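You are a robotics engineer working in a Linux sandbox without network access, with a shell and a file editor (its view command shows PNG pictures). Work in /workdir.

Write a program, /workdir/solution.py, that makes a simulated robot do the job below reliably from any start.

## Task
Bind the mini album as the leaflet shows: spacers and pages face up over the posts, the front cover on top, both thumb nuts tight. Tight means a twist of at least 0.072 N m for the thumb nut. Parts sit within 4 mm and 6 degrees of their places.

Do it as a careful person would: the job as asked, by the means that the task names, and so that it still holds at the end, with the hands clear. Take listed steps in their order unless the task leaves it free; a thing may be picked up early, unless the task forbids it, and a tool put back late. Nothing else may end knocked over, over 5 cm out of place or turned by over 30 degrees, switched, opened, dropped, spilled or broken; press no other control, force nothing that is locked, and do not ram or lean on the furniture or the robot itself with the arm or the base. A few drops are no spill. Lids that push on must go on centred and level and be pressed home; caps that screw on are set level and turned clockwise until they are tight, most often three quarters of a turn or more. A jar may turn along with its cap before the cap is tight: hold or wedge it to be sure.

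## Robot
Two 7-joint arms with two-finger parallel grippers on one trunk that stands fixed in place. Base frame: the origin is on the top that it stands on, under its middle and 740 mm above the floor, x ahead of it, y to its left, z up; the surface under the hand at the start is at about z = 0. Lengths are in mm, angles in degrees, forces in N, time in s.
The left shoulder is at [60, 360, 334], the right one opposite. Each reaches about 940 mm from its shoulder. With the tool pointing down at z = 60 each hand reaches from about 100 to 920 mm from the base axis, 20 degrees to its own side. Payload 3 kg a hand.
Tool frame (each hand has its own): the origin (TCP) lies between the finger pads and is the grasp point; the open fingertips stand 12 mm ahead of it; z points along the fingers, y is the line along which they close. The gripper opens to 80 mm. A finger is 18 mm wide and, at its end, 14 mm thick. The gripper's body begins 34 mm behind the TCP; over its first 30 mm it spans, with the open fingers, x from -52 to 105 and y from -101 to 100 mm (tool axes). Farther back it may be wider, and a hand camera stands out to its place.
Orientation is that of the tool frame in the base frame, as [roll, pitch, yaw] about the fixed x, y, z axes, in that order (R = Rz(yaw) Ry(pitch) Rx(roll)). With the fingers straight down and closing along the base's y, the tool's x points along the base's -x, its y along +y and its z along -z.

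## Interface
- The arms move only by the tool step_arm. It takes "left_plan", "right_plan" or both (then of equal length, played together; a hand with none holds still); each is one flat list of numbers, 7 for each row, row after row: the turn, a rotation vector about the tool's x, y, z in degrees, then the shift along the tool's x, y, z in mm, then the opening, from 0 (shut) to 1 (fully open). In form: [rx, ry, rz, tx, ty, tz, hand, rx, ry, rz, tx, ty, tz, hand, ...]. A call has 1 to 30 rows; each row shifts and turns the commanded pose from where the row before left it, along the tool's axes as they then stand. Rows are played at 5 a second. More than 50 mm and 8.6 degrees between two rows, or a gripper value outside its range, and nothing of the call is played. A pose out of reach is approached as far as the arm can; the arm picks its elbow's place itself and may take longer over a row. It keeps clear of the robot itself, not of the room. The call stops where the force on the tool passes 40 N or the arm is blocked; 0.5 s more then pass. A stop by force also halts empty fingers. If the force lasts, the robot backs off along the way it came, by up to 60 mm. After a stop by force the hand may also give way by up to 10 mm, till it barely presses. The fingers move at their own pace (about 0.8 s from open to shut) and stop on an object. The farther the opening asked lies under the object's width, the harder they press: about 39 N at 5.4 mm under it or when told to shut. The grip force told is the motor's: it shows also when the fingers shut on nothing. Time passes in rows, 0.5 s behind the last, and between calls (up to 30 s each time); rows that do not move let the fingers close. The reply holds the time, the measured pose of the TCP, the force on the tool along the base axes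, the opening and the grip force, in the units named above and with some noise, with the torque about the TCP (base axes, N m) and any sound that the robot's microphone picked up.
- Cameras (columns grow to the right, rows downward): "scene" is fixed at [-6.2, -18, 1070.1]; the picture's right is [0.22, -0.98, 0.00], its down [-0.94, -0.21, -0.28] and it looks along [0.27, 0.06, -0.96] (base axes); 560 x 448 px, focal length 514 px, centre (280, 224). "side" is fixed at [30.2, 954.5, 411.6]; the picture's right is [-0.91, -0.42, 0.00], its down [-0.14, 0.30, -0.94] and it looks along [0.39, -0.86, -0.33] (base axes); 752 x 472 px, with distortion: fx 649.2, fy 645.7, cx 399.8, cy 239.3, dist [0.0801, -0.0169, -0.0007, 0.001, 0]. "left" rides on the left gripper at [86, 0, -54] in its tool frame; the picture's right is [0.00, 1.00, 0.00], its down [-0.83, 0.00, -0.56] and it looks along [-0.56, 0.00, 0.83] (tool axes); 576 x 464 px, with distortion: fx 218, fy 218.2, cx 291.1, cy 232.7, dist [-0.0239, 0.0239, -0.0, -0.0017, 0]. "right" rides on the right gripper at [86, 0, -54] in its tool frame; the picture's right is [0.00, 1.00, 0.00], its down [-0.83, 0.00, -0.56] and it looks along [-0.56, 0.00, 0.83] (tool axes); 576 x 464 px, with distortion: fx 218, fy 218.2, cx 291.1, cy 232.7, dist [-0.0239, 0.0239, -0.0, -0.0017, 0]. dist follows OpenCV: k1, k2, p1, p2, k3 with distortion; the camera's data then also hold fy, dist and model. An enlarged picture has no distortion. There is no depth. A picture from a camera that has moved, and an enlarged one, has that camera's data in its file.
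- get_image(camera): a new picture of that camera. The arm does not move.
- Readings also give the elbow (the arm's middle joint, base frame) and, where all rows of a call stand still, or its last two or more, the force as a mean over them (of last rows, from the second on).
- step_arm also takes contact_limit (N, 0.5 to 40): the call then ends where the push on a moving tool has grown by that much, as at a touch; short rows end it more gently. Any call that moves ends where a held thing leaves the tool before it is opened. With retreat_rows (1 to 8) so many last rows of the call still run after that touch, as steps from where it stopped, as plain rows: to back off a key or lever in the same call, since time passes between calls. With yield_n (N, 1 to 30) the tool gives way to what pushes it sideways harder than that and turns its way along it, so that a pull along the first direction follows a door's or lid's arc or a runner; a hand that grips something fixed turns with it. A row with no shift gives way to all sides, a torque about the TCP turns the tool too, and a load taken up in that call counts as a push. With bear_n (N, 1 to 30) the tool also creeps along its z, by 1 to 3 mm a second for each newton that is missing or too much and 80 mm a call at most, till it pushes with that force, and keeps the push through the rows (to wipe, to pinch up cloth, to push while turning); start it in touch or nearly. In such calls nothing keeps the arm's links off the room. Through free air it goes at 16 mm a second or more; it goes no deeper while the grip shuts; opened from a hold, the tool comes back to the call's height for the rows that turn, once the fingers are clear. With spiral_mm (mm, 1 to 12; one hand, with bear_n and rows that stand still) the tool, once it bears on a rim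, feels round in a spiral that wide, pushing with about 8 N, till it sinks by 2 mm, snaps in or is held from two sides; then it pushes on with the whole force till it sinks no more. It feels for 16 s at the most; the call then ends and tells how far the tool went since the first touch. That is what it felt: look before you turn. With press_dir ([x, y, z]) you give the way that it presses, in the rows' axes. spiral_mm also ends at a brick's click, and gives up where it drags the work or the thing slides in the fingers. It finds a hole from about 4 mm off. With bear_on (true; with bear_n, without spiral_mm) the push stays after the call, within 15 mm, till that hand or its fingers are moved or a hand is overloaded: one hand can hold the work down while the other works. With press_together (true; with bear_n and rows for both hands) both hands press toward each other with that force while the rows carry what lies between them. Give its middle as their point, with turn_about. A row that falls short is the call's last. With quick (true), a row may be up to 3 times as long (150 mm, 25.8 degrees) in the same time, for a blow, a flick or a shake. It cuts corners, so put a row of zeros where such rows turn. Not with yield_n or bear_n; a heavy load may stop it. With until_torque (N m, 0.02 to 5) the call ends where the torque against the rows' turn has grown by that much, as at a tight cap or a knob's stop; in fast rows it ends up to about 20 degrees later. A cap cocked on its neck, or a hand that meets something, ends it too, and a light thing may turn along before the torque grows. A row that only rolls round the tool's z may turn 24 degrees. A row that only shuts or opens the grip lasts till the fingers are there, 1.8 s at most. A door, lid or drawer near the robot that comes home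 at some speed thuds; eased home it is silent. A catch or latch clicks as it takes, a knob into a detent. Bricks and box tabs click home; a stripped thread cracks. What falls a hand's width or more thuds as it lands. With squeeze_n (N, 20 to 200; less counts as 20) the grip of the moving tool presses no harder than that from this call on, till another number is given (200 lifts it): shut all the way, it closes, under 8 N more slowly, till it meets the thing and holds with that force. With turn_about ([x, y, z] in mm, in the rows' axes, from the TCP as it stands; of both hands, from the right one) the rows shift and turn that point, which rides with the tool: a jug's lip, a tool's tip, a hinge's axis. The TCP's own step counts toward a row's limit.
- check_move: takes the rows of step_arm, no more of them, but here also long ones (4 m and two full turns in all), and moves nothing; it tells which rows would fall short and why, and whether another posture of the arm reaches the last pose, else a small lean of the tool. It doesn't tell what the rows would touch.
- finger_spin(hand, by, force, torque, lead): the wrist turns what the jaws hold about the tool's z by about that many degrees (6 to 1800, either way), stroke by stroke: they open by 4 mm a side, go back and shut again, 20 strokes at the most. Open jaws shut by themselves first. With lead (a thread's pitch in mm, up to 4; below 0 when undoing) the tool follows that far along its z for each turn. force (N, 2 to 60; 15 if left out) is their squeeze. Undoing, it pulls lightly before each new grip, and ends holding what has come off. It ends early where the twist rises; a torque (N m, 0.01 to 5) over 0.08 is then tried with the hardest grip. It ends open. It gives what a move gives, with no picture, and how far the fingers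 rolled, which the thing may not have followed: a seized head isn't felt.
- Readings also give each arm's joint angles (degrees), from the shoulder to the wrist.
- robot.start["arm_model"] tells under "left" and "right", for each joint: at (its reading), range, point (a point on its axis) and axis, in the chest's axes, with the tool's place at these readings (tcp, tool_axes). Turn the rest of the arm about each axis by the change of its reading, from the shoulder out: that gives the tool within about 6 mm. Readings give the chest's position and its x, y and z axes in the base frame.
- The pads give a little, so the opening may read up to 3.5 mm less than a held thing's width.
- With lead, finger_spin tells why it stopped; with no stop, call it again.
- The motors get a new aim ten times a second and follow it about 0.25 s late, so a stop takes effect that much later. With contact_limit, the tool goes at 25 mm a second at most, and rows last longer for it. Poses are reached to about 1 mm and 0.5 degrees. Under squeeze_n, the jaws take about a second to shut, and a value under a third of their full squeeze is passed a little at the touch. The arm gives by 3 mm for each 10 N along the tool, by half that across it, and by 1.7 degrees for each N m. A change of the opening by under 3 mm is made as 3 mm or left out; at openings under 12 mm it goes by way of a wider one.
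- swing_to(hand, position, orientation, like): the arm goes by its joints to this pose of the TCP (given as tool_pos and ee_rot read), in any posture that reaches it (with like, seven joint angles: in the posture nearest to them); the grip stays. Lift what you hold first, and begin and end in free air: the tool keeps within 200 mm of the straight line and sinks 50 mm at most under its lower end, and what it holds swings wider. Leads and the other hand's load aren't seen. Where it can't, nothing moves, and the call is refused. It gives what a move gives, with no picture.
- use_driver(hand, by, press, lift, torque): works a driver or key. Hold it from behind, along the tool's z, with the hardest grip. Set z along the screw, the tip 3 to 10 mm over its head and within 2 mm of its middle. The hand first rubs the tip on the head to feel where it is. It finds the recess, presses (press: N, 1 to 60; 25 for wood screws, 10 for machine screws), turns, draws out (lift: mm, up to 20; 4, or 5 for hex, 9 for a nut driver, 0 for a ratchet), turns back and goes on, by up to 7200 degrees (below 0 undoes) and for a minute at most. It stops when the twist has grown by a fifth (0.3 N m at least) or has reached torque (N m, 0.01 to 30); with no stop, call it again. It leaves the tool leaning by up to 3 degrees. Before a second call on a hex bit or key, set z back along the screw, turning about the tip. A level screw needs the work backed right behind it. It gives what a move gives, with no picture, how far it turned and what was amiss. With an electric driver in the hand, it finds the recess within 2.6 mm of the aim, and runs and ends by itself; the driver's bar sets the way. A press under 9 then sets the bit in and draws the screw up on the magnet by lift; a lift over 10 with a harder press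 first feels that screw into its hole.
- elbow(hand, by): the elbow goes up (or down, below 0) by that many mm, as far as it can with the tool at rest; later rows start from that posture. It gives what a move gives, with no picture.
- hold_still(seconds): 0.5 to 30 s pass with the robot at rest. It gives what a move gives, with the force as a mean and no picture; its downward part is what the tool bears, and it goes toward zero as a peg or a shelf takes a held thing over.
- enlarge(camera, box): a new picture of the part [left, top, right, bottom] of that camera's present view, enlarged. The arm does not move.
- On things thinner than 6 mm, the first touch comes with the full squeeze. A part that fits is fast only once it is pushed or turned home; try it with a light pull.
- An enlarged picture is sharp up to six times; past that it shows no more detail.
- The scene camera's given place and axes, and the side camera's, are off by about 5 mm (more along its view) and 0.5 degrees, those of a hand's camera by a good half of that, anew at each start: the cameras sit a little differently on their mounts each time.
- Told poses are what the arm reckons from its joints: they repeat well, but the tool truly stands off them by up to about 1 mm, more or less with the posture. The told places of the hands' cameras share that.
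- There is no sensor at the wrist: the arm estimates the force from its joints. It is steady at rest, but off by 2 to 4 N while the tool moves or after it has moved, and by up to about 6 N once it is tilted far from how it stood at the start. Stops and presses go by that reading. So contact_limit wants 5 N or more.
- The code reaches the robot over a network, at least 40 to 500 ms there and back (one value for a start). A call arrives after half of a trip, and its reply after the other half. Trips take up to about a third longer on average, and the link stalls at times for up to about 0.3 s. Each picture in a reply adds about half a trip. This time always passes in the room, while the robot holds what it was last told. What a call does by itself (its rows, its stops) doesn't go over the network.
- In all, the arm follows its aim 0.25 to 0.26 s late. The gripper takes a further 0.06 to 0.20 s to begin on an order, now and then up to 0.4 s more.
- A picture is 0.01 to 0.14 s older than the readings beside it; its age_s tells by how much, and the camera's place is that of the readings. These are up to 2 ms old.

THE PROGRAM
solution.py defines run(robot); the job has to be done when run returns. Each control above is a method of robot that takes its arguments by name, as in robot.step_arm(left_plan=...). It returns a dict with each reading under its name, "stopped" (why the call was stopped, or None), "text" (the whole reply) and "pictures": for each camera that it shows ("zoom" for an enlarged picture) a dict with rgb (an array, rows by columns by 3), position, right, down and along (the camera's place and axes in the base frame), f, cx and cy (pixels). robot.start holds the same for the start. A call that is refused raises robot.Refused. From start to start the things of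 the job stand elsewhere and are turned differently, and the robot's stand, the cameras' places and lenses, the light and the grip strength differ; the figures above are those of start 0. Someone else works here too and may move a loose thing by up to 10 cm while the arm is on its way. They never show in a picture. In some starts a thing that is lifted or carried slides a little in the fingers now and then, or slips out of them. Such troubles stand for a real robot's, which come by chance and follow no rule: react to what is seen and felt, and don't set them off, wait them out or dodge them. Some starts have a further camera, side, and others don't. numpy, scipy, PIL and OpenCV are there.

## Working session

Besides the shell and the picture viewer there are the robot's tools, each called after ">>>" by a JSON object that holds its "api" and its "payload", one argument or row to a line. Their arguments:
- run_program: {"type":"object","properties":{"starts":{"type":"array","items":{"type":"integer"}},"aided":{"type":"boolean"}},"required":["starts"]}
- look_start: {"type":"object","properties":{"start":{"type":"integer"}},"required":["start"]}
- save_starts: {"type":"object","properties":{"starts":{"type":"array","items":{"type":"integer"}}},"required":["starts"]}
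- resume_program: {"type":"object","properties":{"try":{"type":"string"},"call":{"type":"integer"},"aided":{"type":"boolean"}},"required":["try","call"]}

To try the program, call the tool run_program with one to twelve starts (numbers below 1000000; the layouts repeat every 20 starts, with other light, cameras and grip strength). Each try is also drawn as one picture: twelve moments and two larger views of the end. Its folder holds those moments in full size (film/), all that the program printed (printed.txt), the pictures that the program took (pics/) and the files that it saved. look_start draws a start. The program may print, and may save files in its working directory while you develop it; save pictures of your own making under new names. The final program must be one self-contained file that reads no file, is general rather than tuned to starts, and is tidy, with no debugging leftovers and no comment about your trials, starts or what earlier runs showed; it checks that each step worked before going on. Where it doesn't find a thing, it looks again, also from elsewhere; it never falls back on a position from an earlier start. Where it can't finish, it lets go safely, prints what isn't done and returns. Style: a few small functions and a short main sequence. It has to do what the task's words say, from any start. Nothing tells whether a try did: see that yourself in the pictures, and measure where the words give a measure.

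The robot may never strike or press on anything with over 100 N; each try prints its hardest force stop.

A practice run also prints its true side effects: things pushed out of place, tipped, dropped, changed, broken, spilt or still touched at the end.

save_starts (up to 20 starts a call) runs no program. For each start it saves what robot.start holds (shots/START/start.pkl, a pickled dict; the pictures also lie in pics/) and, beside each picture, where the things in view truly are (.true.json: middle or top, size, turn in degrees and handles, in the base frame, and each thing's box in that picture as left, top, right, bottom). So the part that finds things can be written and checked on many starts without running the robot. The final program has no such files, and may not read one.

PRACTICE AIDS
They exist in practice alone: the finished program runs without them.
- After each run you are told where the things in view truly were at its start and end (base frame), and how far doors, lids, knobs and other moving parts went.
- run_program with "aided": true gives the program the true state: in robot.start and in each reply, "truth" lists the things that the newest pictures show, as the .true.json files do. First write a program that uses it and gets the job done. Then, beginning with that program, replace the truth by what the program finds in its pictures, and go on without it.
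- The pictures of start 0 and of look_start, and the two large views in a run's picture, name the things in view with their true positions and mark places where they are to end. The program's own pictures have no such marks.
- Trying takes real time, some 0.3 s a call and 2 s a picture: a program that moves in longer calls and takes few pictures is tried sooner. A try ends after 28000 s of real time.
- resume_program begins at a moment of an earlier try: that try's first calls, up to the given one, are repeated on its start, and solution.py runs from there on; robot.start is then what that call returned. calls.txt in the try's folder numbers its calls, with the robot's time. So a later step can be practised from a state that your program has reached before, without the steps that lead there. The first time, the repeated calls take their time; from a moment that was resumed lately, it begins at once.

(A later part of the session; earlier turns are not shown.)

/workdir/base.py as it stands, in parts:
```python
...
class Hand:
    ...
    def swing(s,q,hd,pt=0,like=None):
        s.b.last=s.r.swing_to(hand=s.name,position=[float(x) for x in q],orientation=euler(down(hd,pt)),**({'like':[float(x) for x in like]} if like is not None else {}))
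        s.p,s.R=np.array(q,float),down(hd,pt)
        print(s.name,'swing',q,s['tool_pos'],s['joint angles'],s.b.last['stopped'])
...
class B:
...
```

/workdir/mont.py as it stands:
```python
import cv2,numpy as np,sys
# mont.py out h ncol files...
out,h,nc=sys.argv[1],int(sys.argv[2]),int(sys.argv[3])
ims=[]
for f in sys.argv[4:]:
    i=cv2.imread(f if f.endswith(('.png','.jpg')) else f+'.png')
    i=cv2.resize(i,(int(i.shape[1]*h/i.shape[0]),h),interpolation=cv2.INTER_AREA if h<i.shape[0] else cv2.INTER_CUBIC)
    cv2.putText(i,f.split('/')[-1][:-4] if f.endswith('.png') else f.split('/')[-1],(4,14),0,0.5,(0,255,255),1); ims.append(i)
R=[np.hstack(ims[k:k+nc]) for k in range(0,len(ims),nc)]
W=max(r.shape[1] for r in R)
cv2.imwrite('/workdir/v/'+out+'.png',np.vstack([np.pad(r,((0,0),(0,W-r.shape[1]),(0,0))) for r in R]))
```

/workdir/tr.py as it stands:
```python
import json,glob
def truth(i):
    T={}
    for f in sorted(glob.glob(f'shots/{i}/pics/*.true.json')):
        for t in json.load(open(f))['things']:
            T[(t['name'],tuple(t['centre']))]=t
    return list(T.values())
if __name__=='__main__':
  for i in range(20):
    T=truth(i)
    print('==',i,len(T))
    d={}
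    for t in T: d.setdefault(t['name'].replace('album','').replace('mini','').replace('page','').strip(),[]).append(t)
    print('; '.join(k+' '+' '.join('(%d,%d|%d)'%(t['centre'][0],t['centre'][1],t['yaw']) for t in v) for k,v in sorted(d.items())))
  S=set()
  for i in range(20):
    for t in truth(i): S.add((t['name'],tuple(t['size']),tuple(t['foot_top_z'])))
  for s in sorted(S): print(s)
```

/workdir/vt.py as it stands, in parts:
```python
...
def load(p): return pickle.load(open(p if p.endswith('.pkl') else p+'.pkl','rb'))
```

View /workdir/v/a.png

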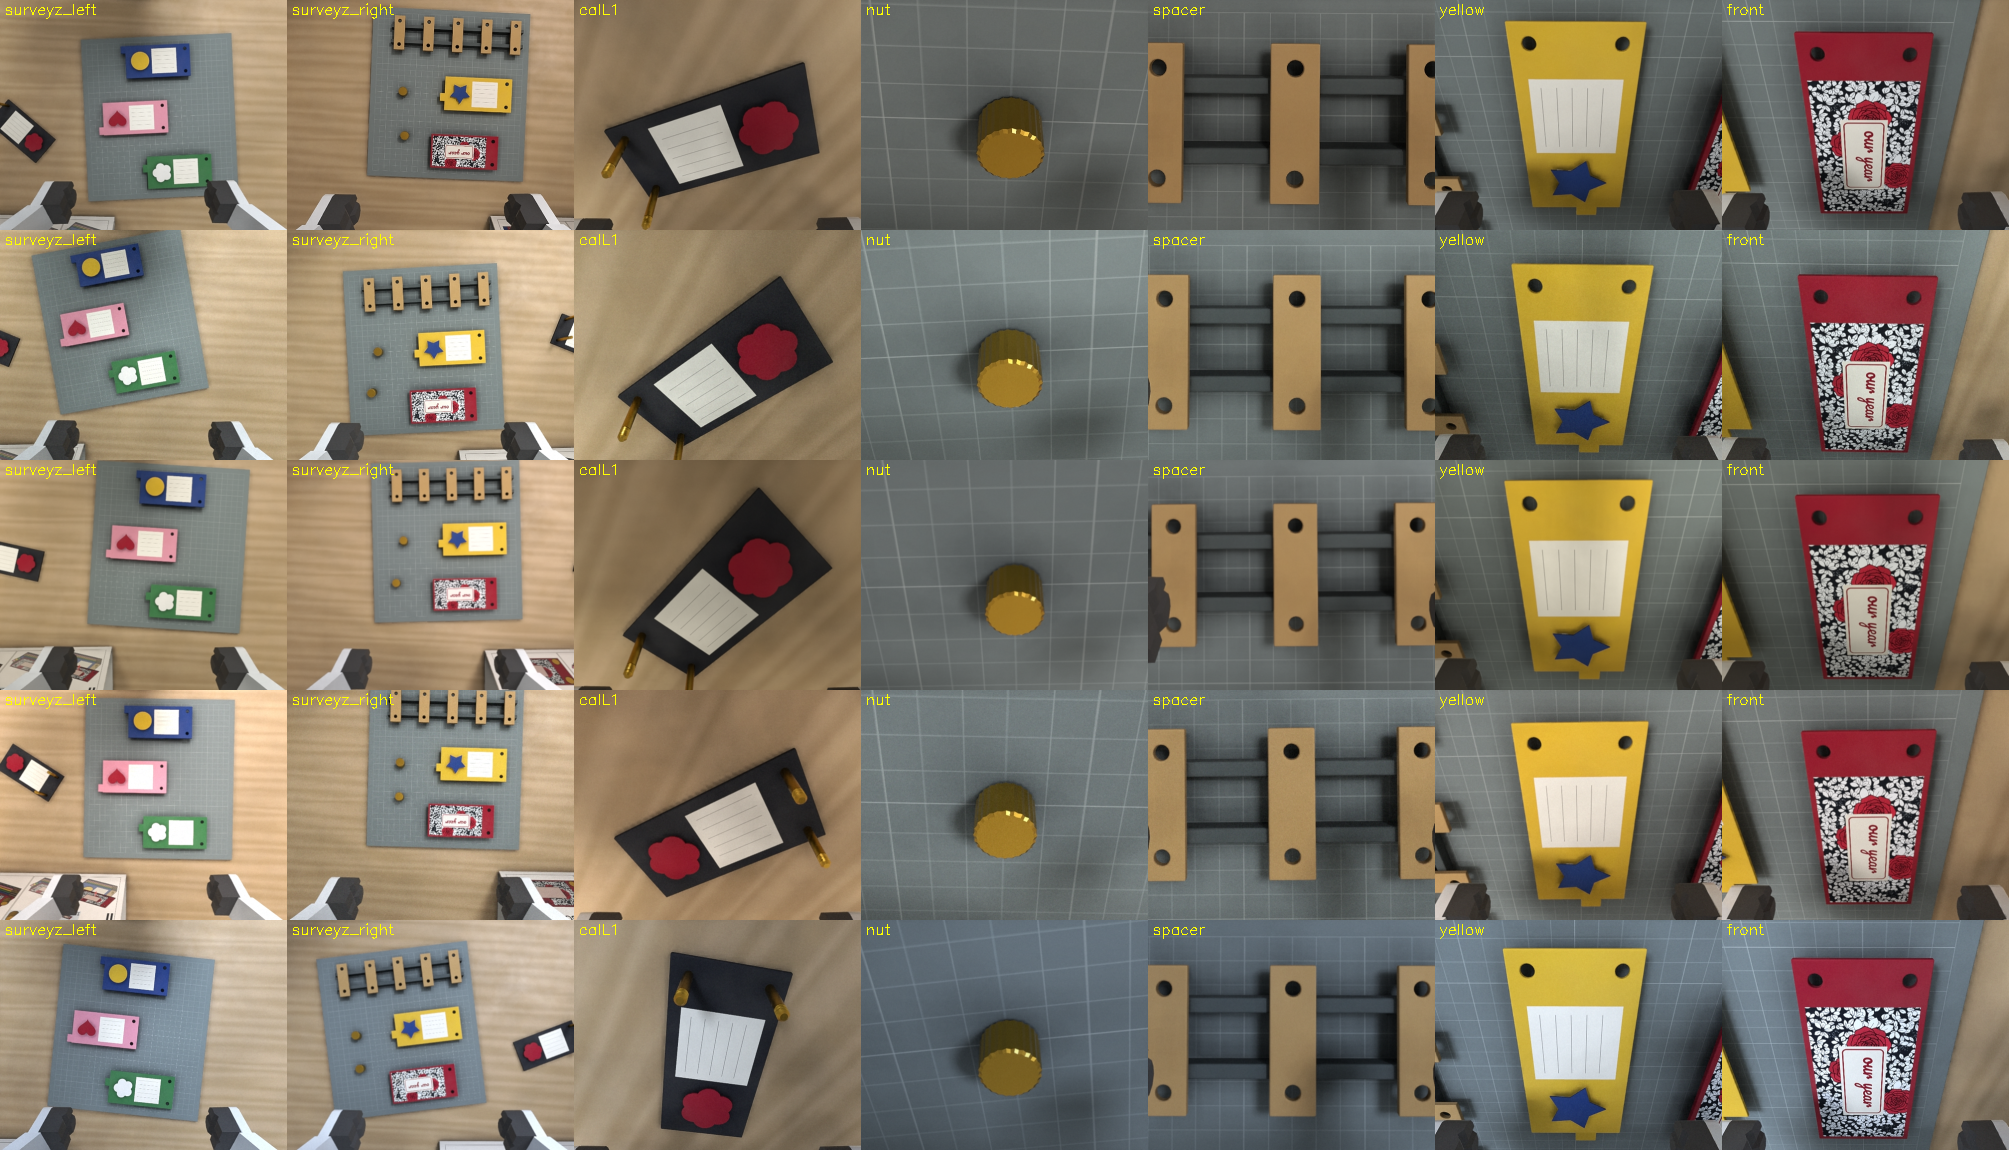

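```bash
cd /workdir
cat > vis.py <<'E'
import cv2
import numpy as np
from scipy.optimize import least_squares
from scipy.spatial.transform import Rotation

# ---------------------------------------------------------------- geometry

def frame(position, turn=np.eye(3)):
    T = np.eye(4)
    T[:3, :3], T[:3, 3] = turn, position
    return T


def level(x, y, z, yaw):
    return frame([x, y, z], Rotation.from_euler("z", yaw, degrees=True).as_matrix())


def nudge(v):
    """A shift v[:3] (mm) with a turn v[3:] (rotation vector, degrees)."""
    return frame(v[:3], Rotation.from_rotvec(v[3:], degrees=True).as_matrix())


def apply(T, points):
    return np.asarray(points, float) @ T[:3, :3].T + T[:3, 3]


def yaw_of(T):
    return np.degrees(np.arctan2(T[1, 0], T[0, 0]))


def tilt_of(T):
    return np.degrees(np.arccos(np.clip(T[2, 2], -1, 1)))


def wrap(angle):
    return (angle + 180) % 360 - 180


def apart(A, B):
    return float(np.hypot(*(A[:2, 3] - B[:2, 3])))


# ---------------------------------------------------------------- the parts
# A part's frame lies in the middle of its upper face, x pointing from the holes to the free end.

HALF_LENGTH, HALF_WIDTH, SPINE, HOLE_Y, HOLE_R = 58.0, 29.0, -49.0, 20.0, 3.1
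ORNAMENT_X, ORNAMENT_R, NUT_R, NUT_HEIGHT = 33.0, 16.0, 7.4, 12.0
THICKNESS = dict(back=3, front=3, spacer=3, pink=2, yellow=2, green=2, blue=2, nut=NUT_HEIGHT)

# log(R/G), log(B/G), log brightness, each with its tolerance
COLOURS = dict(
    white=((0.03, -0.04, 5.35), (0.2, 0.22, 0.55)), black=((0.0, 0.05, 3.7), (0.25, 0.3, 0.55)),
    pink=((0.42, 0.14, 5.1), (0.18, 0.22, 0.6)), yellow=((0.18, -1.2, 4.85), (0.2, 0.4, 0.6)),
    green=((-0.55, -0.42, 4.4), (0.25, 0.27, 0.7)), blue=((-0.42, 0.65, 4.3), (0.27, 0.35, 0.7)),
    red=((1.3, 0.28, 4.2), (0.45, 0.3, 0.7)), tan=((0.22, -0.45, 4.95), (0.15, 0.25, 0.6)),
    brass=((0.26, -1.15, 4.3), (0.22, 0.42, 0.7)))


def box(x0, x1, y0, y1):
    return lambda x, y: (x >= x0) & (x <= x1) & (y >= y0) & (y <= y1)


def ring(cx, cy, r0, r1):
    return lambda x, y: abs(np.hypot(x - cx, y - cy) - (r0 + r1) / 2) <= (r1 - r0) / 2


def page_patches(body, ornament):
    return [(body, box(-44, -36, -26, 26)), (body, box(-56, -44, -14, 14)), ("white", box(-31, 9, -20, 20)),
            (body, lambda x, y: (abs(x) < 56) & (abs(abs(y) - 25.5) < 2)), (body, box(52, 56, -26, 26)),
            (ornament, ring(ORNAMENT_X, 0, -1, 8))]


# What each part looks like from above: (appearance, patch of its face).
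PATCHES = dict(
    back=page_patches("black", "red"), pink=page_patches("pink", "red"), yellow=page_patches("yellow", "blue"),
    green=page_patches("green", "white"), blue=page_patches("blue", "yellow"),
    front=[("red", box(-45, -40, -27, 27)), ("red", box(-56, -45, -14, 14)), ("white", box(-13, 30, -9, 9)),
           ("edge", lambda x, y: (abs(x - 8) < 44) & (abs(abs(y) - 20) < 6)), ("edge", box(37, 54, -25, 25)),
           ("edge", box(-37, -30, -25, 25))],
    spacer=[("tan", box(-7, 7, -27, 27)), ("plain", box(-6, 6, -14, 14)), ("edge", box(-10, -8, -26, 26)),
            ("edge", box(8, 10, -26, 26)), ("edge", lambda x, y: (abs(x) < 7) & (abs(abs(y) - 29) < 1.1)),
            ("edge", lambda x, y: ring(0, HOLE_Y, 2, 4)(x, abs(y)))],
    nut=[("brass", ring(0, 0, -1, 6)), ("brass", ring(0, 0, 4, 7))]
    + [("other", lambda x, y, a=a: ring(0, 0, 17, 22)(x, y) & (x * np.cos(a) + y * np.sin(a) > 12))
       for a in np.arange(4) * np.pi / 2])

PRINT, RIM, FOOT = 0, 1, 2


def line_edge(a, b, kind, z=0.0, gap=1.5):
    """Rows of point, outward normal and kind along an edge that runs anticlockwise round its face."""
    a, b = np.array(a, float), np.array(b, float)
    length = np.linalg.norm(b - a)
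    d = (b - a) / length
    return [[*(a + d * s), z, d[1], -d[0], 0, kind] for s in np.linspace(gap, length - gap, int(length / 2))]


def box_edges(x0, x1, y, kind):
    corners = [(x0, -y), (x1, -y), (x1, y), (x0, y)]
    return [e for i in range(4) for e in line_edge(corners[i - 1], corners[i], kind)]


def round_edge(cx, cy, r, kind, z=0.0, count=24, sign=1):
    return [[cx + r * np.cos(a), cy + r * np.sin(a), z, sign * np.cos(a), sign * np.sin(a), 0, kind]
            for a in np.arange(count) * 2 * np.pi / count]


def hole_edges(x):
    return [e for y in (-HOLE_Y, HOLE_Y) for e in round_edge(x, y, HOLE_R, PRINT, sign=-1)]


OUTLINE, NOTE = box_edges(-HALF_LENGTH, HALF_LENGTH, HALF_WIDTH, RIM), box_edges(-33.0, 11.0, 22.0, PRINT)
EDGES = {name: np.array(OUTLINE + NOTE + hole_edges(SPINE)) for name in ("pink", "yellow", "green", "blue")}
EDGES.update(
    back=np.array(OUTLINE + NOTE), spacer=np.array(box_edges(-9, 9, HALF_WIDTH, RIM) + hole_edges(0)),
    front=np.array(OUTLINE + box_edges(-16.5, 33.5, 12, PRINT) + hole_edges(SPINE)),
    nut=np.array(round_edge(0, 0, NUT_R, RIM, count=60) + round_edge(0, 0, NUT_R, FOOT, -NUT_HEIGHT, 60)))


# ---------------------------------------------------------------- seeing

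class View:
    """A picture with the pose of its camera; `fix` corrects that pose in the camera's own axes."""

    def __init__(self, picture, fix=np.eye(4)):
        self.picture = picture
        self.told = frame(picture["position"], np.column_stack([picture[k] for k in ("right", "down", "along")]))
        self.pose = self.told @ fix
        self.log = cv2.GaussianBlur(np.log(picture["rgb"].astype(np.float32) + 8), (0, 0), 0.8)

    def project(self, points, pose=None):
        pose = self.pose if pose is None else pose
        p, c = (points - pose[:3, 3]) @ pose[:3, :3], self.picture
        x, y = np.moveaxis(p[..., :2] / np.maximum(p[..., 2:], 1), -1, 0)
        k1, k2, p1, p2, k3 = c.get("dist", [0] * 5)
        r = np.minimum(x * x + y * y, 4)
        g = 1 + r * (k1 + r * (k2 + r * k3))
        x, y = x * g + 2 * p1 * x * y + p2 * (r + 2 * x * x), y * g + p1 * (r + 2 * y * y) + 2 * p2 * x * y
        return np.stack([c["cx"] + c["f"] * x - 0.5, c["cy"] + c.get("fy", c["f"]) * y - 0.5], -1)

    def sample(self, points):
        """The log colours at a grid of points, NaN outside the picture."""
        px = self.project(points).astype(np.float32)
        return cv2.remap(self.log, px[..., 0], px[..., 1], cv2.INTER_LINEAR, borderValue=(np.nan,) * 3)


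def likeness(log, colour):
    mean, spread = COLOURS[colour]
    tone = np.stack([log[..., 0] - log[..., 1], log[..., 2] - log[..., 1], log.mean(-1)], -1)
    return np.nan_to_num(1 / (1 + (((tone - mean) / spread) ** 2).sum(-1) ** 2 / 4)).astype(np.float32)


def appearance(log, name):
    if name == "other":
        return 1 - likeness(log, "brass")
    if name in ("edge", "plain"):
        slope = np.sqrt(sum((g ** 2).sum(-1) for g in np.gradient(log, axis=(0, 1))))
        edge = np.nan_to_num(np.clip(slope / 0.12 - 0.25, 0, 1)).astype(np.float32)
        return edge if name == "edge" else 1 - edge
    return likeness(log, name)


def spot(view, kind, around, radius, turns=180, cell=1.0, count=1):
    """The likeliest poses of a part in the plane of `around`, within a radius and so many degrees of it."""
    half = int((dict(nut=23, spacer=32).get(kind, 65)) / cell)
    n = int(radius / cell) + half
    x, y = np.meshgrid(*[np.arange(-n, n + 1) * cell] * 2)
    log = view.sample(apply(around, np.stack([x, y, 0 * x], -1)))
    maps = {name: appearance(log, name) for name, _ in PATCHES[kind]}
    kx, ky = (g[n - half:n + half + 1, n - half:n + half + 1] for g in (x, y))
    turns = min(turns, dict(nut=0, spacer=90).get(kind, 180))
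    best, best_turn = np.zeros_like(x), np.zeros_like(x)
    for turn in np.arange(-(turns // 4), turns // 4 + 1) * 4.0:
        c, s = np.cos(np.radians(turn)), np.sin(np.radians(turn))
        score = np.ones_like(x)
        for name, patch in PATCHES[kind]:
            mask = patch(c * kx + s * ky, c * ky - s * kx).astype(np.float32)
            score *= cv2.filter2D(maps[name], -1, mask / mask.sum()).clip(1e-3)
        best_turn[score > best] = turn
        best = np.maximum(best, score)
    best = best ** (1 / len(PATCHES[kind])) * (np.hypot(x, y) <= radius)
    found = []
    for _ in range(count):
        i = np.unravel_index(best.argmax(), best.shape)
        found.append((float(best[i]), around @ level(x[i], y[i], 0, best_turn[i])))
        best[np.hypot(x - x[i], y - y[i]) < 0.6 * half * cell] = 0
    return found


def trace(view, pose, edges, reach):
    """Finds the visible model edges in the picture: their points, image normals (mm per pixel) and sightings."""
    points, normals = apply(pose, edges[:, :3]), edges[:, 3:6] @ pose[:3, :3].T
    sight = view.pose[:3, 3] - points
    facing = (sight * normals).sum(1) / np.linalg.norm(sight, axis=1)
    shown = np.choose(edges[:, 6].astype(int), [True, facing < 0.08, facing > 0.08])
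    edges, points, normals = edges[shown], points[shown], normals[shown]
    steps = np.linspace(-reach, reach, 41)
    colours = view.sample(points[:, None] + steps[:, None] * normals[:, None])
    slope = np.nan_to_num(np.linalg.norm(np.gradient(colours, steps, axis=1), axis=-1))
    i = (slope * np.exp(-0.5 * (steps / reach) ** 2))[:, 1:-1].argmax(1) + 1
    a, b, c = (slope[np.arange(len(i)), i + k] for k in (-1, 0, 1))
    offset = steps[i] + np.clip((c - a) / (2 * np.maximum(2 * b - a - c, 1e-6)), -1, 1) * reach / 20
    at = view.project(points)
    along = view.project(points + np.cross(pose[:3, 2], normals)) - at
    across = along[:, ::-1] * [1, -1]
    across /= ((view.project(points + normals) - at) * across).sum(1, keepdims=True)
    strength = np.clip(b / 0.25, 0, 1) * (b >= a) * (b >= c)
    inside = np.isfinite(colours).all((1, 2))
    return edges[inside, :3], across[inside], view.project(points + offset[:, None] * normals)[inside], strength[inside]


def fit(view, pose, edges, freedom, reaches=(4, 3, 2, 1.2, 0.8, 0.8)):
    """Refines a pose on the picture's edges; `freedom` is its doubt along and about its axes.
    Returns the pose and the share of the edges that agree with it."""
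    v, agree = np.zeros(6), 0.0
    for reach in reaches:
        points, across, seen, strength = trace(view, pose @ nudge(v), edges, reach)
        if len(points) < 0.25 * len(edges):
            return pose, 0.0

        def misses(u):
            return ((view.project(apply(pose @ nudge(u), points)) - seen) * across).sum(1)

        slopes = np.column_stack([(misses(v + 0.01 * e) - misses(v)) / 0.01 for e in np.eye(6)])
        prior = np.diag((0.3 / np.array(freedom)) ** 2)
        for scale in reach * np.array([0.8, 0.4, 0.25, 0.2]):
            miss = misses(v)
            weighted = slopes.T * strength / (1 + (miss / scale) ** 2) ** 2
            v = v - np.linalg.solve(weighted @ slopes + prior, weighted @ miss + prior @ v)
        agree = float(np.mean((abs(misses(v)) < 0.35) * (strength > 0.4)))
    return pose @ nudge(v), agree


def camera_fix(sightings, height):
    """The correction of a hand camera's pose that makes its views of one level part agree, and the misfit (mm)."""
    corners = [[x, y, 0] for x in (-HALF_LENGTH, HALF_LENGTH) for y in (-HALF_WIDTH, HALF_WIDTH)]
    first = sightings[0][1]

    def misses(v):
        points = apply(level(v[6], v[7], height + v[9], v[8]), corners)
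        out = [(view.project(points, view.told @ nudge(v[:6])) - view.project(apply(pose, corners))).ravel()
               * np.linalg.norm(pose[:3, 3] - view.pose[:3, 3]) / view.picture["f"] for view, pose in sightings]
        return np.concatenate(out + [v[:3] * 0.05, v[3:6] * 0.5, [v[9] * 0.3]])

    result = least_squares(misses, np.r_[np.zeros(6), first[:2, 3], yaw_of(first), 0])
    return nudge(result.x[:6]), float(np.abs(result.fun[:-7]).max())
E
cat > t1.py <<'E'
from vis import *; import pickle,sys,time,glob
L=lambda p: pickle.load(open(p+'.pkl','rb'))
Z=dict(back=3,front=17,spacer=17,nut=18,pink=16,yellow=16,green=16,blue=16)
def tpose(t,k):
    T=level(*t['centre'][:2],Z[k],t['yaw'])
    return T@level(-4,0,0,0) if k in('pink','yellow','green','blue') else T
np.set_printoptions(precision=2,suppress=True,linewidth=200)
if __name__=='__main__':
  for d in sorted(glob.glob('runs/006*')):
    T=L(d+'/T'); g=lambda k:[t for t in T if k in t['name']]
    fix={}
    for h in 'LR':
        S=[];q=[]
        for i in range(3):
            v=View(L(d+f'/cal{h}{i}')); s,P=spot(v,'back',tpose(g('back')[0],'back'),15,12)[0]
            P,a=fit(v,P,EDGES['back'],[10,10,10,3,3,10]); S.append((v,P)); q+=[s,a]
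        fix[h],e=camera_fix(S,3); print(d[5:],h,np.array(q),'fix',fix[h][:3,3],Rotation.from_matrix(fix[h][:3,:3]).as_rotvec(degrees=True),round(e,2))
    o=''
    for k,h,i in [('pink','L',0),('green','L',0),('yellow','L',0),('front','L',0),('spacer','R',2),('nut','R',0)]:
        v=View(L(d+'/'+k),fix[h]); t=tpose(g(k)[i],k); s,P=spot(v,k,t,15,12)[0]
        P,a=fit(v,P,EDGES[k],[10,10,10,3,3,10] if k!='nut' else [10,10,1,.1,.1,.1]); o+=f' {k[:3]} {s:.2f} {a:.2f} {np.round((np.linalg.inv(t)@P)[:3,3],1)} t{tilt_of(P):.1f}'
    print(o)
E
python3 t1.py
```

```text
006_start12 L [0.97 0.9  0.96 0.76 0.94 0.79] fix [2.08 0.07 0.09] [-0.08 -0.22  0.21] 0.09
006_start12 R [0.99 0.72 0.99 0.72 0.99 0.63] fix [-1.2  -0.66  2.03] [ 0.32  0.01 -0.03] 0.26
 pin 0.98 0.65 [ 1.  -0.5  0.8] t0.2 gre 0.98 0.58 [ 0.9 -0.3  0.7] t0.1 yel 0.93 0.59 [ 0.4 -0.5  0.3] t0.2 fro 0.95 0.63 [ 0.2 -0.4  0. ] t0.9 spa 0.92 0.91 [-0.1  0.7  0.7] t1.0 nut 0.96 0.68 [-0.2 -1.7 -1.1] t0.0
006_start14 L [0.99 0.76 1.   0.68 0.99 0.71] fix [ 0.94  2.72 -1.72] [0.27 0.07 0.25] 0.17
006_start14 R [0.99 0.92 0.94 0.93 0.96 0.84] fix [-2.43 -2.14 -0.44] [-0.09  0.05 -0.1 ] 0.15
 pin 0.97 0.64 [-0.2  1.6  1.2] t0.4 gre 0.99 0.62 [-1.   1.7  0.8] t0.6 yel 0.96 0.60 [-0.2  1.3  0.7] t0.2 fro 0.95 0.57 [ 0.1  1.  -0.1] t0.9 spa 0.98 0.65 [-1.  -1.  -0.2] t0.6 nut 0.97 0.77 [ 0.  -1.2 -1.2] t0.0
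006_start2 L [0.99 0.82 0.99 0.75 0.99 0.72] fix [ 1.31  3.92 -1.27] [0.1  0.17 0.03] 0.11
006_start2 R [0.97 0.96 0.9  0.82 0.94 0.5 ] fix [ 1.67  3.19 10.94] [ 1.59 -0.27 -0.35] 2.01
 pin 0.99 0.69 [-1.1 -0.7 -0.1] t0.1 gre 0.98 0.66 [-1.5 -0.9  0. ] t0.1 yel 0.94 0.64 [-1.6 -0.8  0.2] t0.3 fro 0.96 0.62 [-1.3 -0.2 -0.6] t1.0 spa 0.94 0.67 [-1.9  0.2 -2.1] t0.5 nut 0.96 0.85 [ 1.6 -2.2 -1.5] t0.0
006_start3 L [0.98 0.87 0.99 0.74 0.99 0.6 ] fix [-0.44 -2.43 -0.52] [-0.   -0.26 -0.34] 0.1
006_start3 R [0.98 0.79 0.93 0.7  0.91 0.78] fix [-1.15 -1.03  5.06] [ 0.18 -0.2   0.05] 0.12
 pin 0.98 0.65 [0.1 0.4 0.4] t0.1 gre 0.98 0.65 [-0.2  0.9  0.5] t0.2 yel 0.97 0.68 [-0.5  0.6  0.5] t0.1 fro 0.96 0.64 [-0.9  0.4 -0.5] t0.8 spa 0.95 0.75 [ 0.1 -0.7  0.6] t0.1 nut 0.96 0.82 [-0.7 -0.5 -1.1] t0.0
006_start5 L [0.99 0.56 0.99 0.75 0.99 0.7 ] fix [-0.79  1.1   3.05] [ 0.14 -0.04  0.07] 0.23
006_start5 R [0.95 0.69 0.95 0.68 0.95 0.75] fix [-1.89 -2.58 -7.24] [ 0.18 -0.15  0.19] 0.26
 pin 0.98 0.71 [ 0.1 -1.5  0.6] t0.3 gre 0.99 0.65 [-0.6 -1.   0.2] t0.2 yel 0.97 0.67 [-0.8 -1.3  0.3] t0.1 fro 0.95 0.58 [-0.  -1.1 -0.5] t0.9 spa 0.94 0.76 [1.2 0.4 1.7] t1.7 nut 0.96 0.53 [-0.6 -2.  -1.2] t0.0
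006_start8 L [0.98 0.78 0.93 0.75 0.92 0.61] fix [-2.15 -0.08 -5.4 ] [ 0.15  0.17 -0.59] 0.23
006_start8 R [1.   0.79 0.99 0.64 0.99 0.73] fix [1.4  0.21 2.58] [-0.04 -0.45  0.65] 0.29
 pin 0.98 0.67 [-0.9 -0.3  0.5] t0.0 gre 0.98 0.69 [-0.7  0.2  0.7] t0.3 yel 0.96 0.61 [-1.2 -0.2  0.7] t0.1 fro 0.96 0.65 [-2.1  0.8 -0.5] t0.9 spa 0.94 0.90 [ 0.9 -0.9  1. ] t0.2 nut 0.96 0.80 [-0.7 -0.4 -1.4] t0.0
```

```bash
cd /workdir; cat > t2.py <<'E'
from t1 import *
import collections
def groups(k):
    if k=='spacer': G={n:line_edge(a,b,RIM) for n,a,b in [('x-',(-9,29),(-9,-29)),('x+',(9,-29),(9,29)),('y-',(-9,-29),(9,-29)),('y+',(9,29),(-9,29))]}; G['hole']=hole_edges(0); return G
    if k=='nut': return dict(top=round_edge(0,0,NUT_R,RIM,count=60),foot=round_edge(0,0,NUT_R,FOOT,-12,60))
    G={}
    for p,(x0,x1,y,kind) in dict(O=(-58,58,29,RIM),N=(-16.5,33.5,12,PRINT) if k=='front' else (-33,11,22,PRINT)).items():
        for n,a,b in [('x-',(x0,y),(x0,-y)),('x+',(x1,-y),(x1,y)),('y-',(x0,-y),(x1,-y)),('y+',(x1,y),(x0,y))]: G[p+n]=line_edge(a,b,kind)
    if k!='back':
        H=np.array(hole_edges(SPINE)); G['Hx+']=H[H[:,3]>.7]; G['Hx-']=H[H[:,3]<-.7]; G['Hin']=H[H[:,4]*H[:,1]<-14]; G['Hout']=H[H[:,4]*H[:,1]>14]
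    return G
R=collections.defaultdict(lambda:collections.defaultdict(list))
def draw(v,P,k,name):
    im=cv2.resize(v.picture['rgb'][:,:,::-1],None,fx=1.5,fy=1.5,interpolation=cv2.INTER_CUBIC)
    p,ac,seen,st=trace(v,P,EDGES[k],0.8); m=((v.project(apply(P,p))-seen)*ac).sum(1)
    for s,a,b in zip(seen,m,st): cv2.circle(im,tuple(((s+.5)*1.5).astype(int)),1,(255,0,0) if b<.4 else (0,255,0) if abs(a)<.2 else (0,0,255),-1)
    cv2.imwrite(f'v/{name}.png',im)
for d in sorted(glob.glob('runs/006*')):
    T=L(d+'/T'); g=lambda k:[t for t in T if k in t['name']]
    for k,f,i in [('pink','pink',0),('green','green',0),('yellow','yellow',0),('front','front',0),('spacer','spacer',2),('nut','nut',0)]+[('back',f'cal{h}{i}',0) for h in 'LR' for i in range(3)]:
        v=View(L(d+'/'+f)); s,P=spot(v,k,tpose(g(k)[i],k),15,12)[0]
        P,a=fit(v,P,EDGES[k],[10,10,10,3,3,10] if k!='nut' else [10,10,5,.1,.1,.1])
        if d.endswith('t2'): draw(v,P,k,'d_'+f)
        for n,e in groups(k).items():
            try: p,ac,seen,st=trace(v,P,np.array(e),0.8)
            except Exception: continue
            if len(p): R[k][n].append(np.median(-((v.project(apply(P,p))-seen)*ac).sum(1)))
for k in R: print(k,' '.join(f'{n} {np.median(x):+.2f}({np.std(x):.2f})' for n,x in R[k].items()))
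E
python3 t2.py; cd v; python3 ../mont.py a 520 3 d_pink d_front d_spacer d_nut d_calR2 d_calL1
```

```text
pink Ox+ -0.02(0.02) Oy- -0.03(0.01) Oy+ -0.03(0.02) Nx- -0.02(0.04) Nx+ +0.13(0.06) Ny- +0.06(0.01) Ny+ +0.08(0.02) Hx+ -0.05(0.04) Hx- +0.39(0.06) Hin +0.06(0.04) Hout +0.06(0.03)
green Ox+ -0.01(0.01) Oy- -0.06(0.01) Oy+ -0.07(0.02) Nx- +0.01(0.03) Nx+ +0.34(0.11) Ny- +0.15(0.05) Ny+ +0.17(0.04) Hx+ -0.06(0.04) Hx- +0.05(0.02) Hin -0.08(0.01) Hout +0.05(0.03)
yellow Ox+ -0.02(0.02) Oy- -0.02(0.01) Oy+ -0.02(0.01) Nx- -0.02(0.03) Nx+ +0.27(0.06) Ny- +0.14(0.01) Ny+ +0.14(0.02) Hx+ +0.00(0.06) Hx- +0.35(0.11) Hin +0.13(0.08) Hout +0.04(0.03)
front Ox+ -0.02(0.05) Oy- -0.02(0.03) Oy+ +0.00(0.02) Nx- -0.57(0.13) Nx+ +0.04(0.10) Ny- +0.23(0.03) Ny+ +0.30(0.05) Hx+ -0.02(0.02) Hx- -0.02(0.04) Hin -0.03(0.02) Hout +0.08(0.07)
spacer x- +0.01(0.08) x+ +0.01(0.24) y+ -0.02(0.12) hole +0.03(0.04) y- -0.01(0.01)
nut top +0.02(0.02) foot -0.04(0.02)
back Ox- -0.01(0.03) Ox+ -0.02(0.04) Oy- -0.02(0.02) Oy+ -0.02(0.03) Nx- +0.34(0.24) Nx+ +0.08(0.20) Ny- +0.25(0.20) Ny+ +0.22(0.22)
```

View /workdir/v/a.png

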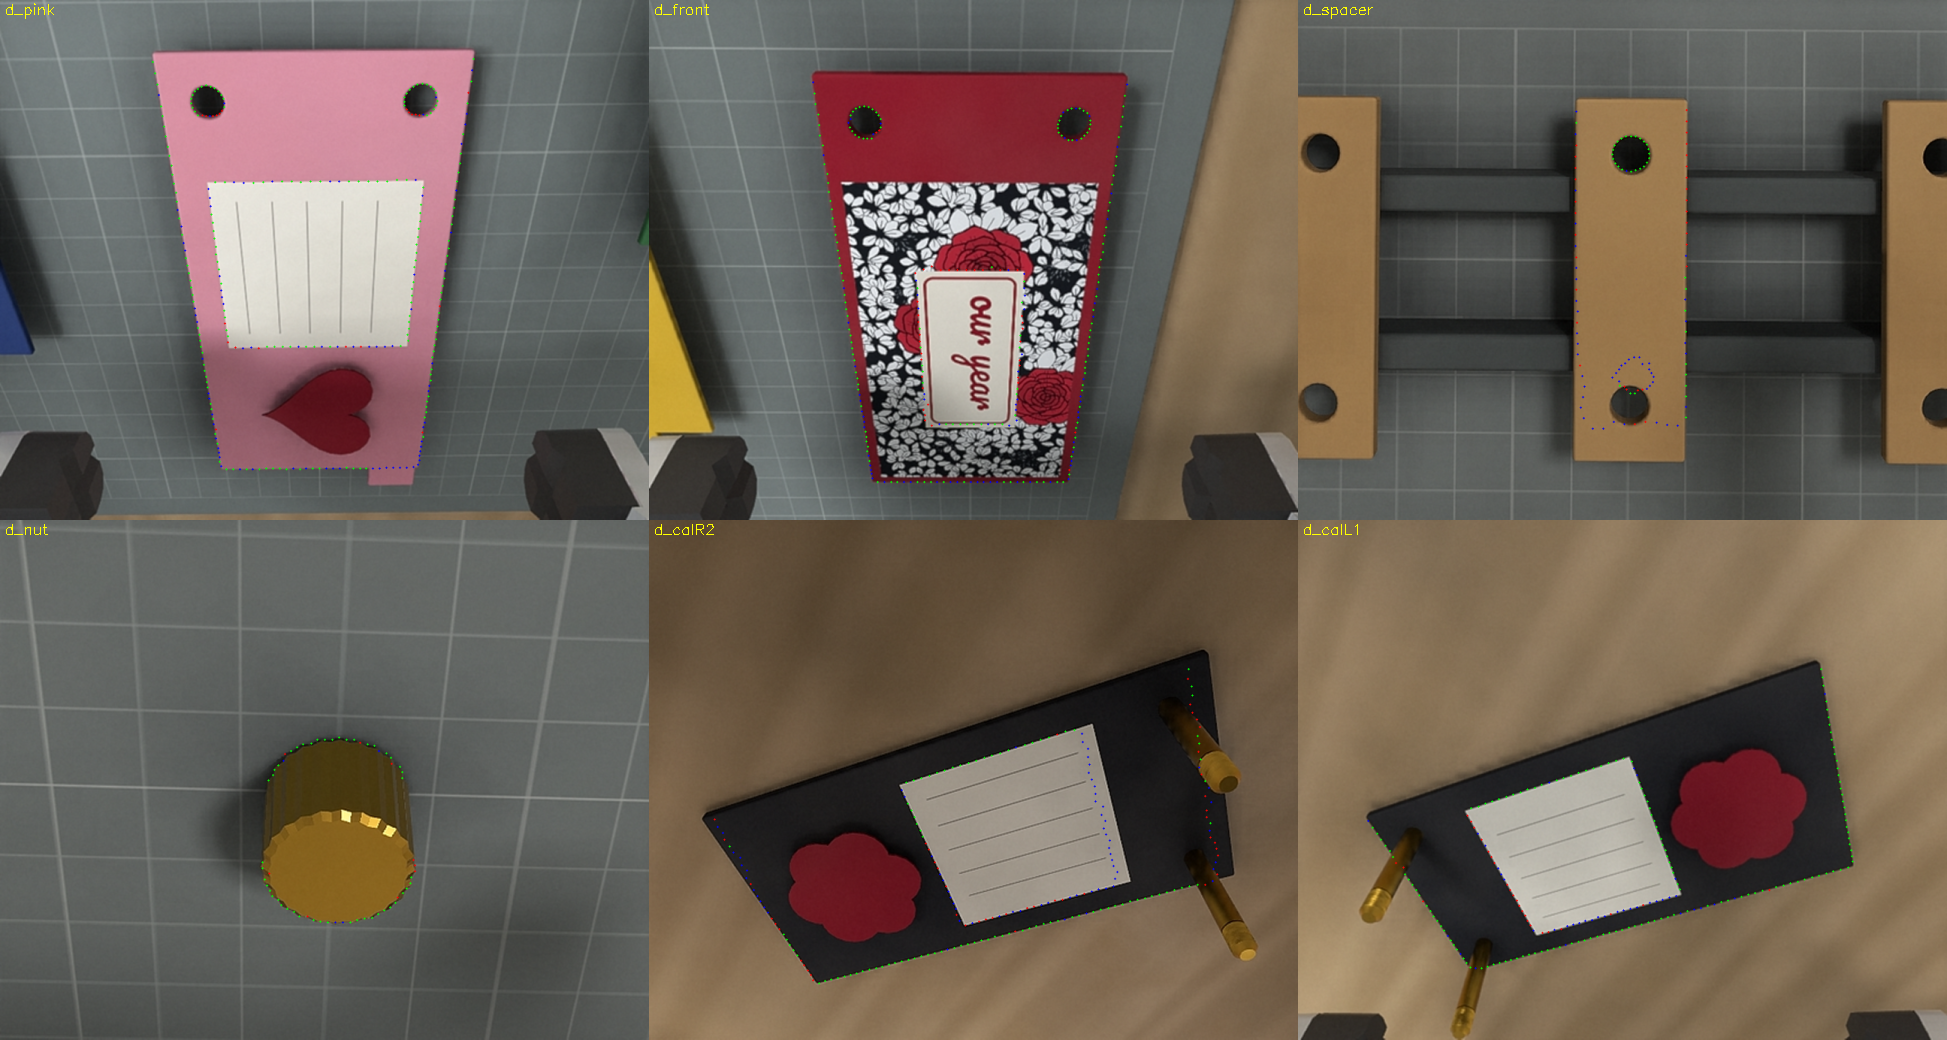

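```bash
cd /workdir; python3 - <<'E'
s=open('vis.py').read()
s=s.replace('''        self.log = cv2.GaussianBlur(np.log(picture["rgb"].astype(np.float32) + 8), (0, 0), 0.8)
''','''        self.rgb = cv2.GaussianBlur(picture["rgb"].astype(np.float32) + 8, (0, 0), 0.9)
''')
s=s.replace('"""The log colours at','"""The colours at').replace("cv2.remap(self.log, px[..., 0], px[..., 1], cv2.INTER_LINEAR,","cv2.remap(self.rgb, px[..., 0], px[..., 1], cv2.INTER_CUBIC,")
s=s.replace("log = view.sample(apply(around, np.stack([x, y, 0 * x], -1)))","log = np.log(view.sample(apply(around, np.stack([x, y, 0 * x], -1))).clip(1))")
s=s.replace('''    slope = np.nan_to_num(np.linalg.norm(np.gradient(colours, steps, axis=1), axis=-1))
    i = (slope * np.exp(-0.5 * (steps / reach) ** 2))[:, 1:-1].argmax(1) + 1
''','''    slope = np.linalg.norm(np.gradient(colours, steps, axis=1), axis=-1) / colours.mean((1, 2))[:, None]
    slope = gaussian_filter1d(np.nan_to_num(slope), 1.5, axis=1)
    peaks = (slope[:, 1:-1] >= slope[:, :-2]) & (slope[:, 1:-1] >= slope[:, 2:])
    i = (np.sqrt(slope) * np.exp(-0.5 * (steps / reach) ** 2))[:, 1:-1].__mul__(peaks).argmax(1) + 1
''').replace("(np.sqrt(slope) * np.exp(-0.5 * (steps / reach) ** 2))[:, 1:-1].__mul__(peaks).argmax(1)","(peaks * (slope * np.exp(-0.5 * (steps / reach) ** 2))[:, 1:-1]).argmax(1)")
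s=s.replace("from scipy.optimize","from scipy.ndimage import gaussian_filter1d\nfrom scipy.optimize")
s=s.replace('''def box_edges(x0, x1, y, kind):
    corners = [(x0, -y), (x1, -y), (x1, y), (x0, y)]
    return [e for i in range(4) for e in line_edge(corners[i - 1], corners[i], kind)]
''','''def box_edges(x0, x1, y, kind, z=0.0):
    corners = [(x0, -y), (x1, -y), (x1, y), (x0, y)]
    return [e for i in range(4) for e in line_edge(corners[i - 1], corners[i], kind, z)]
''')
a=s.index("def hole_edges"); b=s.index("# ---------------------------------------------------------------- seeing")
s=s[:a]+'''def part_edges(kind):
    """The edges of a part: the rims of its walls that face away, the feet of those that are seen, and its print."""
    half, spine = (9, 0) if kind == "spacer" else (HALF_LENGTH, SPINE)
    edges = []
    for wall, z in ((RIM, 0), (FOOT, -THICKNESS[kind])):
        if kind == "nut":
            edges += round_edge(0, 0, NUT_R, wall, z, 60)
            continue
        edges += box_edges(-half, half, HALF_WIDTH, wall, z)
        for y in (-HOLE_Y, HOLE_Y) if kind != "back" else ():
            edges += round_edge(spine, y, HOLE_R, wall, z, sign=-1)
    if kind == "front":
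        edges += box_edges(-15.8, 33.6, 12.2, PRINT, 0.2)
    elif kind not in ("spacer", "nut"):
        edges += box_edges(-33.1, 11.0, 22.05, PRINT, 0.1)
    return np.array(edges)


EDGES = {kind: part_edges(kind) for kind in THICKNESS}


'''+s[b:]
s=s.replace("def fit(view, pose, edges, freedom, reaches=(4, 3, 2, 1.2, 0.8, 0.8)):","def fit(view, pose, edges, freedom, reaches=(4, 3, 2.5, 2, 1.5, 1, 1)):")
s=s.replace("prior = np.diag((0.3 / np.array(freedom)) ** 2)","prior = np.diag((0.3 * reach ** 2 / np.array(freedom)) ** 2)")
open('vis.py','w').write(s)
s=open('t2.py').read()
a=s.index("def groups"); b=s.index("R=coll")
s=s[:a]+'''def groups(k):
    E=EDGES[k]; G={}
    for e in E:
        hole=k!='nut' and e[6]!=0 and abs(np.hypot(e[0]-(0 if k=='spacer' else -49),abs(e[1])-20)-3.1)<.01
        n='PRF'[int(e[6])]+('h' if hole else '')+('' if hole or k=='nut' else ('x+' if e[3]>.5 else 'x-' if e[3]<-.5 else 'y'))
        G.setdefault(n,[]).append(e)
    return G
'''+s[b:]
open('t2.py','w').write(s)
E
python3 t2.py; python3 t1.py
```

```text
pink Ry -0.02(0.01) Rx+ -0.03(0.02) Rh -0.23(0.04) Fx- -0.06(0.01) Fh -0.26(0.03) Px- +0.09(0.06) Py +0.07(0.01) Px+ +0.08(0.03)
green Ry -0.03(0.01) Rx+ -0.01(0.01) Rh -0.37(0.04) Fx- -0.08(0.04) Fh -0.38(0.03) Px- +0.23(0.06) Py +0.13(0.01) Px+ +0.09(0.03)
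yellow Ry -0.03(0.01) Rx+ -0.03(0.01) Rh -0.14(0.05) Fx- -0.04(0.02) Fh -0.10(0.03) Px- +0.04(0.03) Py +0.08(0.00) Px+ +0.12(0.05)
front Ry +0.01(0.02) Rx+ +0.01(0.02) Rh -0.11(0.07) Fx- -0.03(0.02) Fh -0.21(0.05) Px- +0.02(0.08) Py +0.04(0.04) Px+ -0.25(0.16)
spacer Rx- -0.01(0.01) Ry -0.01(0.03) Rx+ -0.01(0.02) Rh +0.00(0.01) Fh -0.29(0.06) Fy -0.02(0.00)
nut R +0.00(0.02) F +0.00(0.03)
back Rx- -0.03(0.05) Ry -0.04(0.02) Rx+ -0.02(0.03) Px- +0.11(0.13) Py +0.15(0.07) Px+ +0.08(0.10) Fx- +0.03(0.02) Fy -0.04(0.01) Fx+ +0.01(0.01)
006_start12 L [0.97 0.99 0.96 0.99 0.94 0.98] fix [ 1.91 -0.19  0.12] [-0.14 -0.18  0.17] 0.16
006_start12 R [0.99 0.97 0.99 0.91 0.99 0.92] fix [-1.03 -0.9   1.97] [ 0.22 -0.08 -0.07] 0.15
 pin 0.98 0.90 [ 1.3 -0.6  0.4] t0.2 gre 0.98 0.88 [ 1.2 -0.4  0.3] t0.2 yel 0.93 0.96 [ 0.6 -0.5 -0. ] t0.2 fro 0.95 0.91 [ 0.5 -0.5 -0.3] t1.0 spa 0.93 0.90 [-0.1  0.8 -0.2] t0.4 nut 0.96 0.95 [-0.3 -2.  -1.3] t0.0
006_start14 L [0.99 0.94 1.   0.9  0.99 0.85] fix [ 0.91  2.61 -1.75] [0.28 0.07 0.07] 0.27
006_start14 R [0.99 0.99 0.94 0.98 0.96 0.99] fix [-2.59 -2.18 -0.59] [-0.1   0.09 -0.11] 0.18
 pin 0.97 0.95 [0.  1.7 0.9] t0.2 gre 0.99 0.85 [-0.7  1.7  0.6] t0.3 yel 0.96 0.96 [-0.   1.2  0.4] t0.4 fro 0.95 0.90 [ 0.1  1.  -0.1] t1.0 spa 0.97 0.94 [-1.  -1.  -0.4] t1.1 nut 0.97 0.93 [-0.2 -1.1 -1.4] t0.0
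006_start2 L [0.99 1.   0.99 0.95 0.99 0.97] fix [ 1.33  3.83 -1.48] [0.03 0.19 0.16] 0.16
006_start2 R [0.97 1.   0.9  0.98 0.93 0.98] fix [-1.   -0.87  9.87] [-0.3   0.05  0.47] 0.13
 pin 0.99 0.93 [-0.9 -0.6 -0.1] t0.1 gre 0.98 0.89 [-1.1 -0.8 -0.1] t0.2 yel 0.94 0.97 [-1.4 -0.7  0.1] t0.2 fro 0.96 0.94 [-1.  -0.1 -0.3] t0.2 spa 0.88 0.90 [0.6 0.8 0.2] t0.6 nut 0.97 0.95 [-0.7 -2.2 -1.2] t0.0
006_start3 L [0.98 0.98 0.99 0.94 0.99 0.98] fix [-0.61 -2.54 -0.67] [-0.05 -0.16 -0.24] 0.15
006_start3 R [0.98 0.98 0.93 0.98 0.91 0.98] fix [-0.98 -1.57  5.26] [ 0.07 -0.23  0.15] 0.13
 pin 0.98 0.90 [0.4 0.4 0.3] t0.2 gre 0.98 0.88 [0.2 0.9 0.3] t0.2 yel 0.97 0.95 [-0.3  0.6  0.4] t0.2 fro 0.96 0.89 [-0.7  0.4 -0.5] t1.0 spa 0.96 0.90 [ 0.  -0.9 -0. ] t0.8 nut 0.96 0.87 [-0.7 -0.4 -1.6] t0.0
006_start5 L [0.99 0.98 0.99 0.9  0.99 0.9 ] fix [-0.73  0.75  3.02] [ 0.01 -0.02  0.1 ] 0.18
006_start5 R [0.95 0.95 0.95 0.91 0.95 0.92] fix [-2.06 -3.52 -6.91] [-0.02 -0.09  0.27] 0.17
 pin 0.98 0.95 [ 0.2 -1.4  0.3] t0.1 gre 0.99 0.88 [-0.2 -0.9 -0. ] t0.1 yel 0.97 0.96 [-0.6 -1.2  0. ] t0.1 fro 0.95 0.84 [ 0.  -1.  -0.4] t1.1 spa 0.94 0.94 [1.2 0.3 0.4] t0.7 nut 0.96 0.85 [-0.6 -1.4 -1.4] t0.0
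006_start8 L [0.98 0.95 0.93 0.94 0.92 0.97] fix [-2.09 -0.31 -5.67] [ 0.06  0.16 -0.59] 0.35
006_start8 R [1.   0.96 0.99 0.96 0.99 0.94] fix [ 1.72 -0.17  2.87] [-0.12 -0.53  0.8 ] 0.35
 pin 0.98 0.93 [-0.7 -0.3  0.6] t0.2 gre 0.98 0.87 [-0.3  0.2  0.7] t0.3 yel 0.96 0.95 [-1.1 -0.2  0.6] t0.1 fro 0.96 0.92 [-2.   0.8 -0.4] t1.0 spa 0.95 0.94 [ 0.9 -0.9  0.1] t0.7 nut 0.96 0.97 [-0.6 -0.  -1.5] t0.0
```

```bash
cd /workdir; sed -i 's/-49.0, 20.0, 3.1/-49.0, 20.0, 3.25/; s/edges += round_edge(0, 0, NUT_R, wall, z, 60)/edges += round_edge(0, 0, NUT_R, wall, min(z, -0.8), 60)/' vis.py; sed -i 's/-3.1)<.01/-3.25)<.01/; s/P,a=fit(v,P,EDGES\[k\],/P,a=fit(v,P,EDGES[k][EDGES[k][:,6]>0],/' t2.py; python3 t2.py; sed -i 's/edges += box_edges(-15.8, 33.6, 12.2, PRINT, 0.2)/edges += box_edges(-38, 55, 26, PRINT, 0.1)/' vis.py;  python3 t2.py | grep front
```

```text
pink Ry -0.00(0.00) Rx+ -0.01(0.01) Rh -0.09(0.05) Fx- -0.04(0.02) Fh -0.20(0.06) Px- +0.09(0.06) Py +0.09(0.01) Px+ +0.12(0.04)
green Ry +0.00(0.01) Rx+ -0.01(0.02) Rh -0.24(0.03) Fx- -0.02(0.01) Fh -0.28(0.05) Px- +0.28(0.04) Py +0.15(0.01) Px+ +0.11(0.03)
yellow Ry -0.00(0.00) Rx+ -0.00(0.01) Rh -0.00(0.03) Fx- -0.04(0.02) Fh -0.01(0.05) Px- +0.01(0.04) Py +0.10(0.01) Px+ +0.17(0.06)
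front Ry +0.05(0.01) Rx+ -0.03(0.01) Rh -0.03(0.03) Fx- -0.05(0.01) Fh -0.09(0.08) Px- -0.13(0.06) Py +0.05(0.02) Px+ -0.09(0.11)
spacer Rx- -0.01(0.01) Ry -0.07(0.04) Rx+ -0.00(0.02) Rh +0.08(0.02) Fy +0.01(0.02) Fh -0.11(0.03)
nut R -0.00(0.01) F +0.00(0.01)
back Rx- +0.01(0.02) Ry -0.01(0.02) Rx+ -0.00(0.02) Px- +0.14(0.21) Py +0.18(0.07) Px+ +0.12(0.21) Fx- +0.00(0.24) Fy -0.01(0.01) Fx+ +0.00(0.01)
front Ry +0.05(0.01) Rx+ -0.03(0.01) Rh -0.03(0.03) Fx- -0.05(0.01) Fh -0.09(0.08) Px- -0.12(0.36) Py +0.15(0.02) Px+ +0.12(0.04)
```

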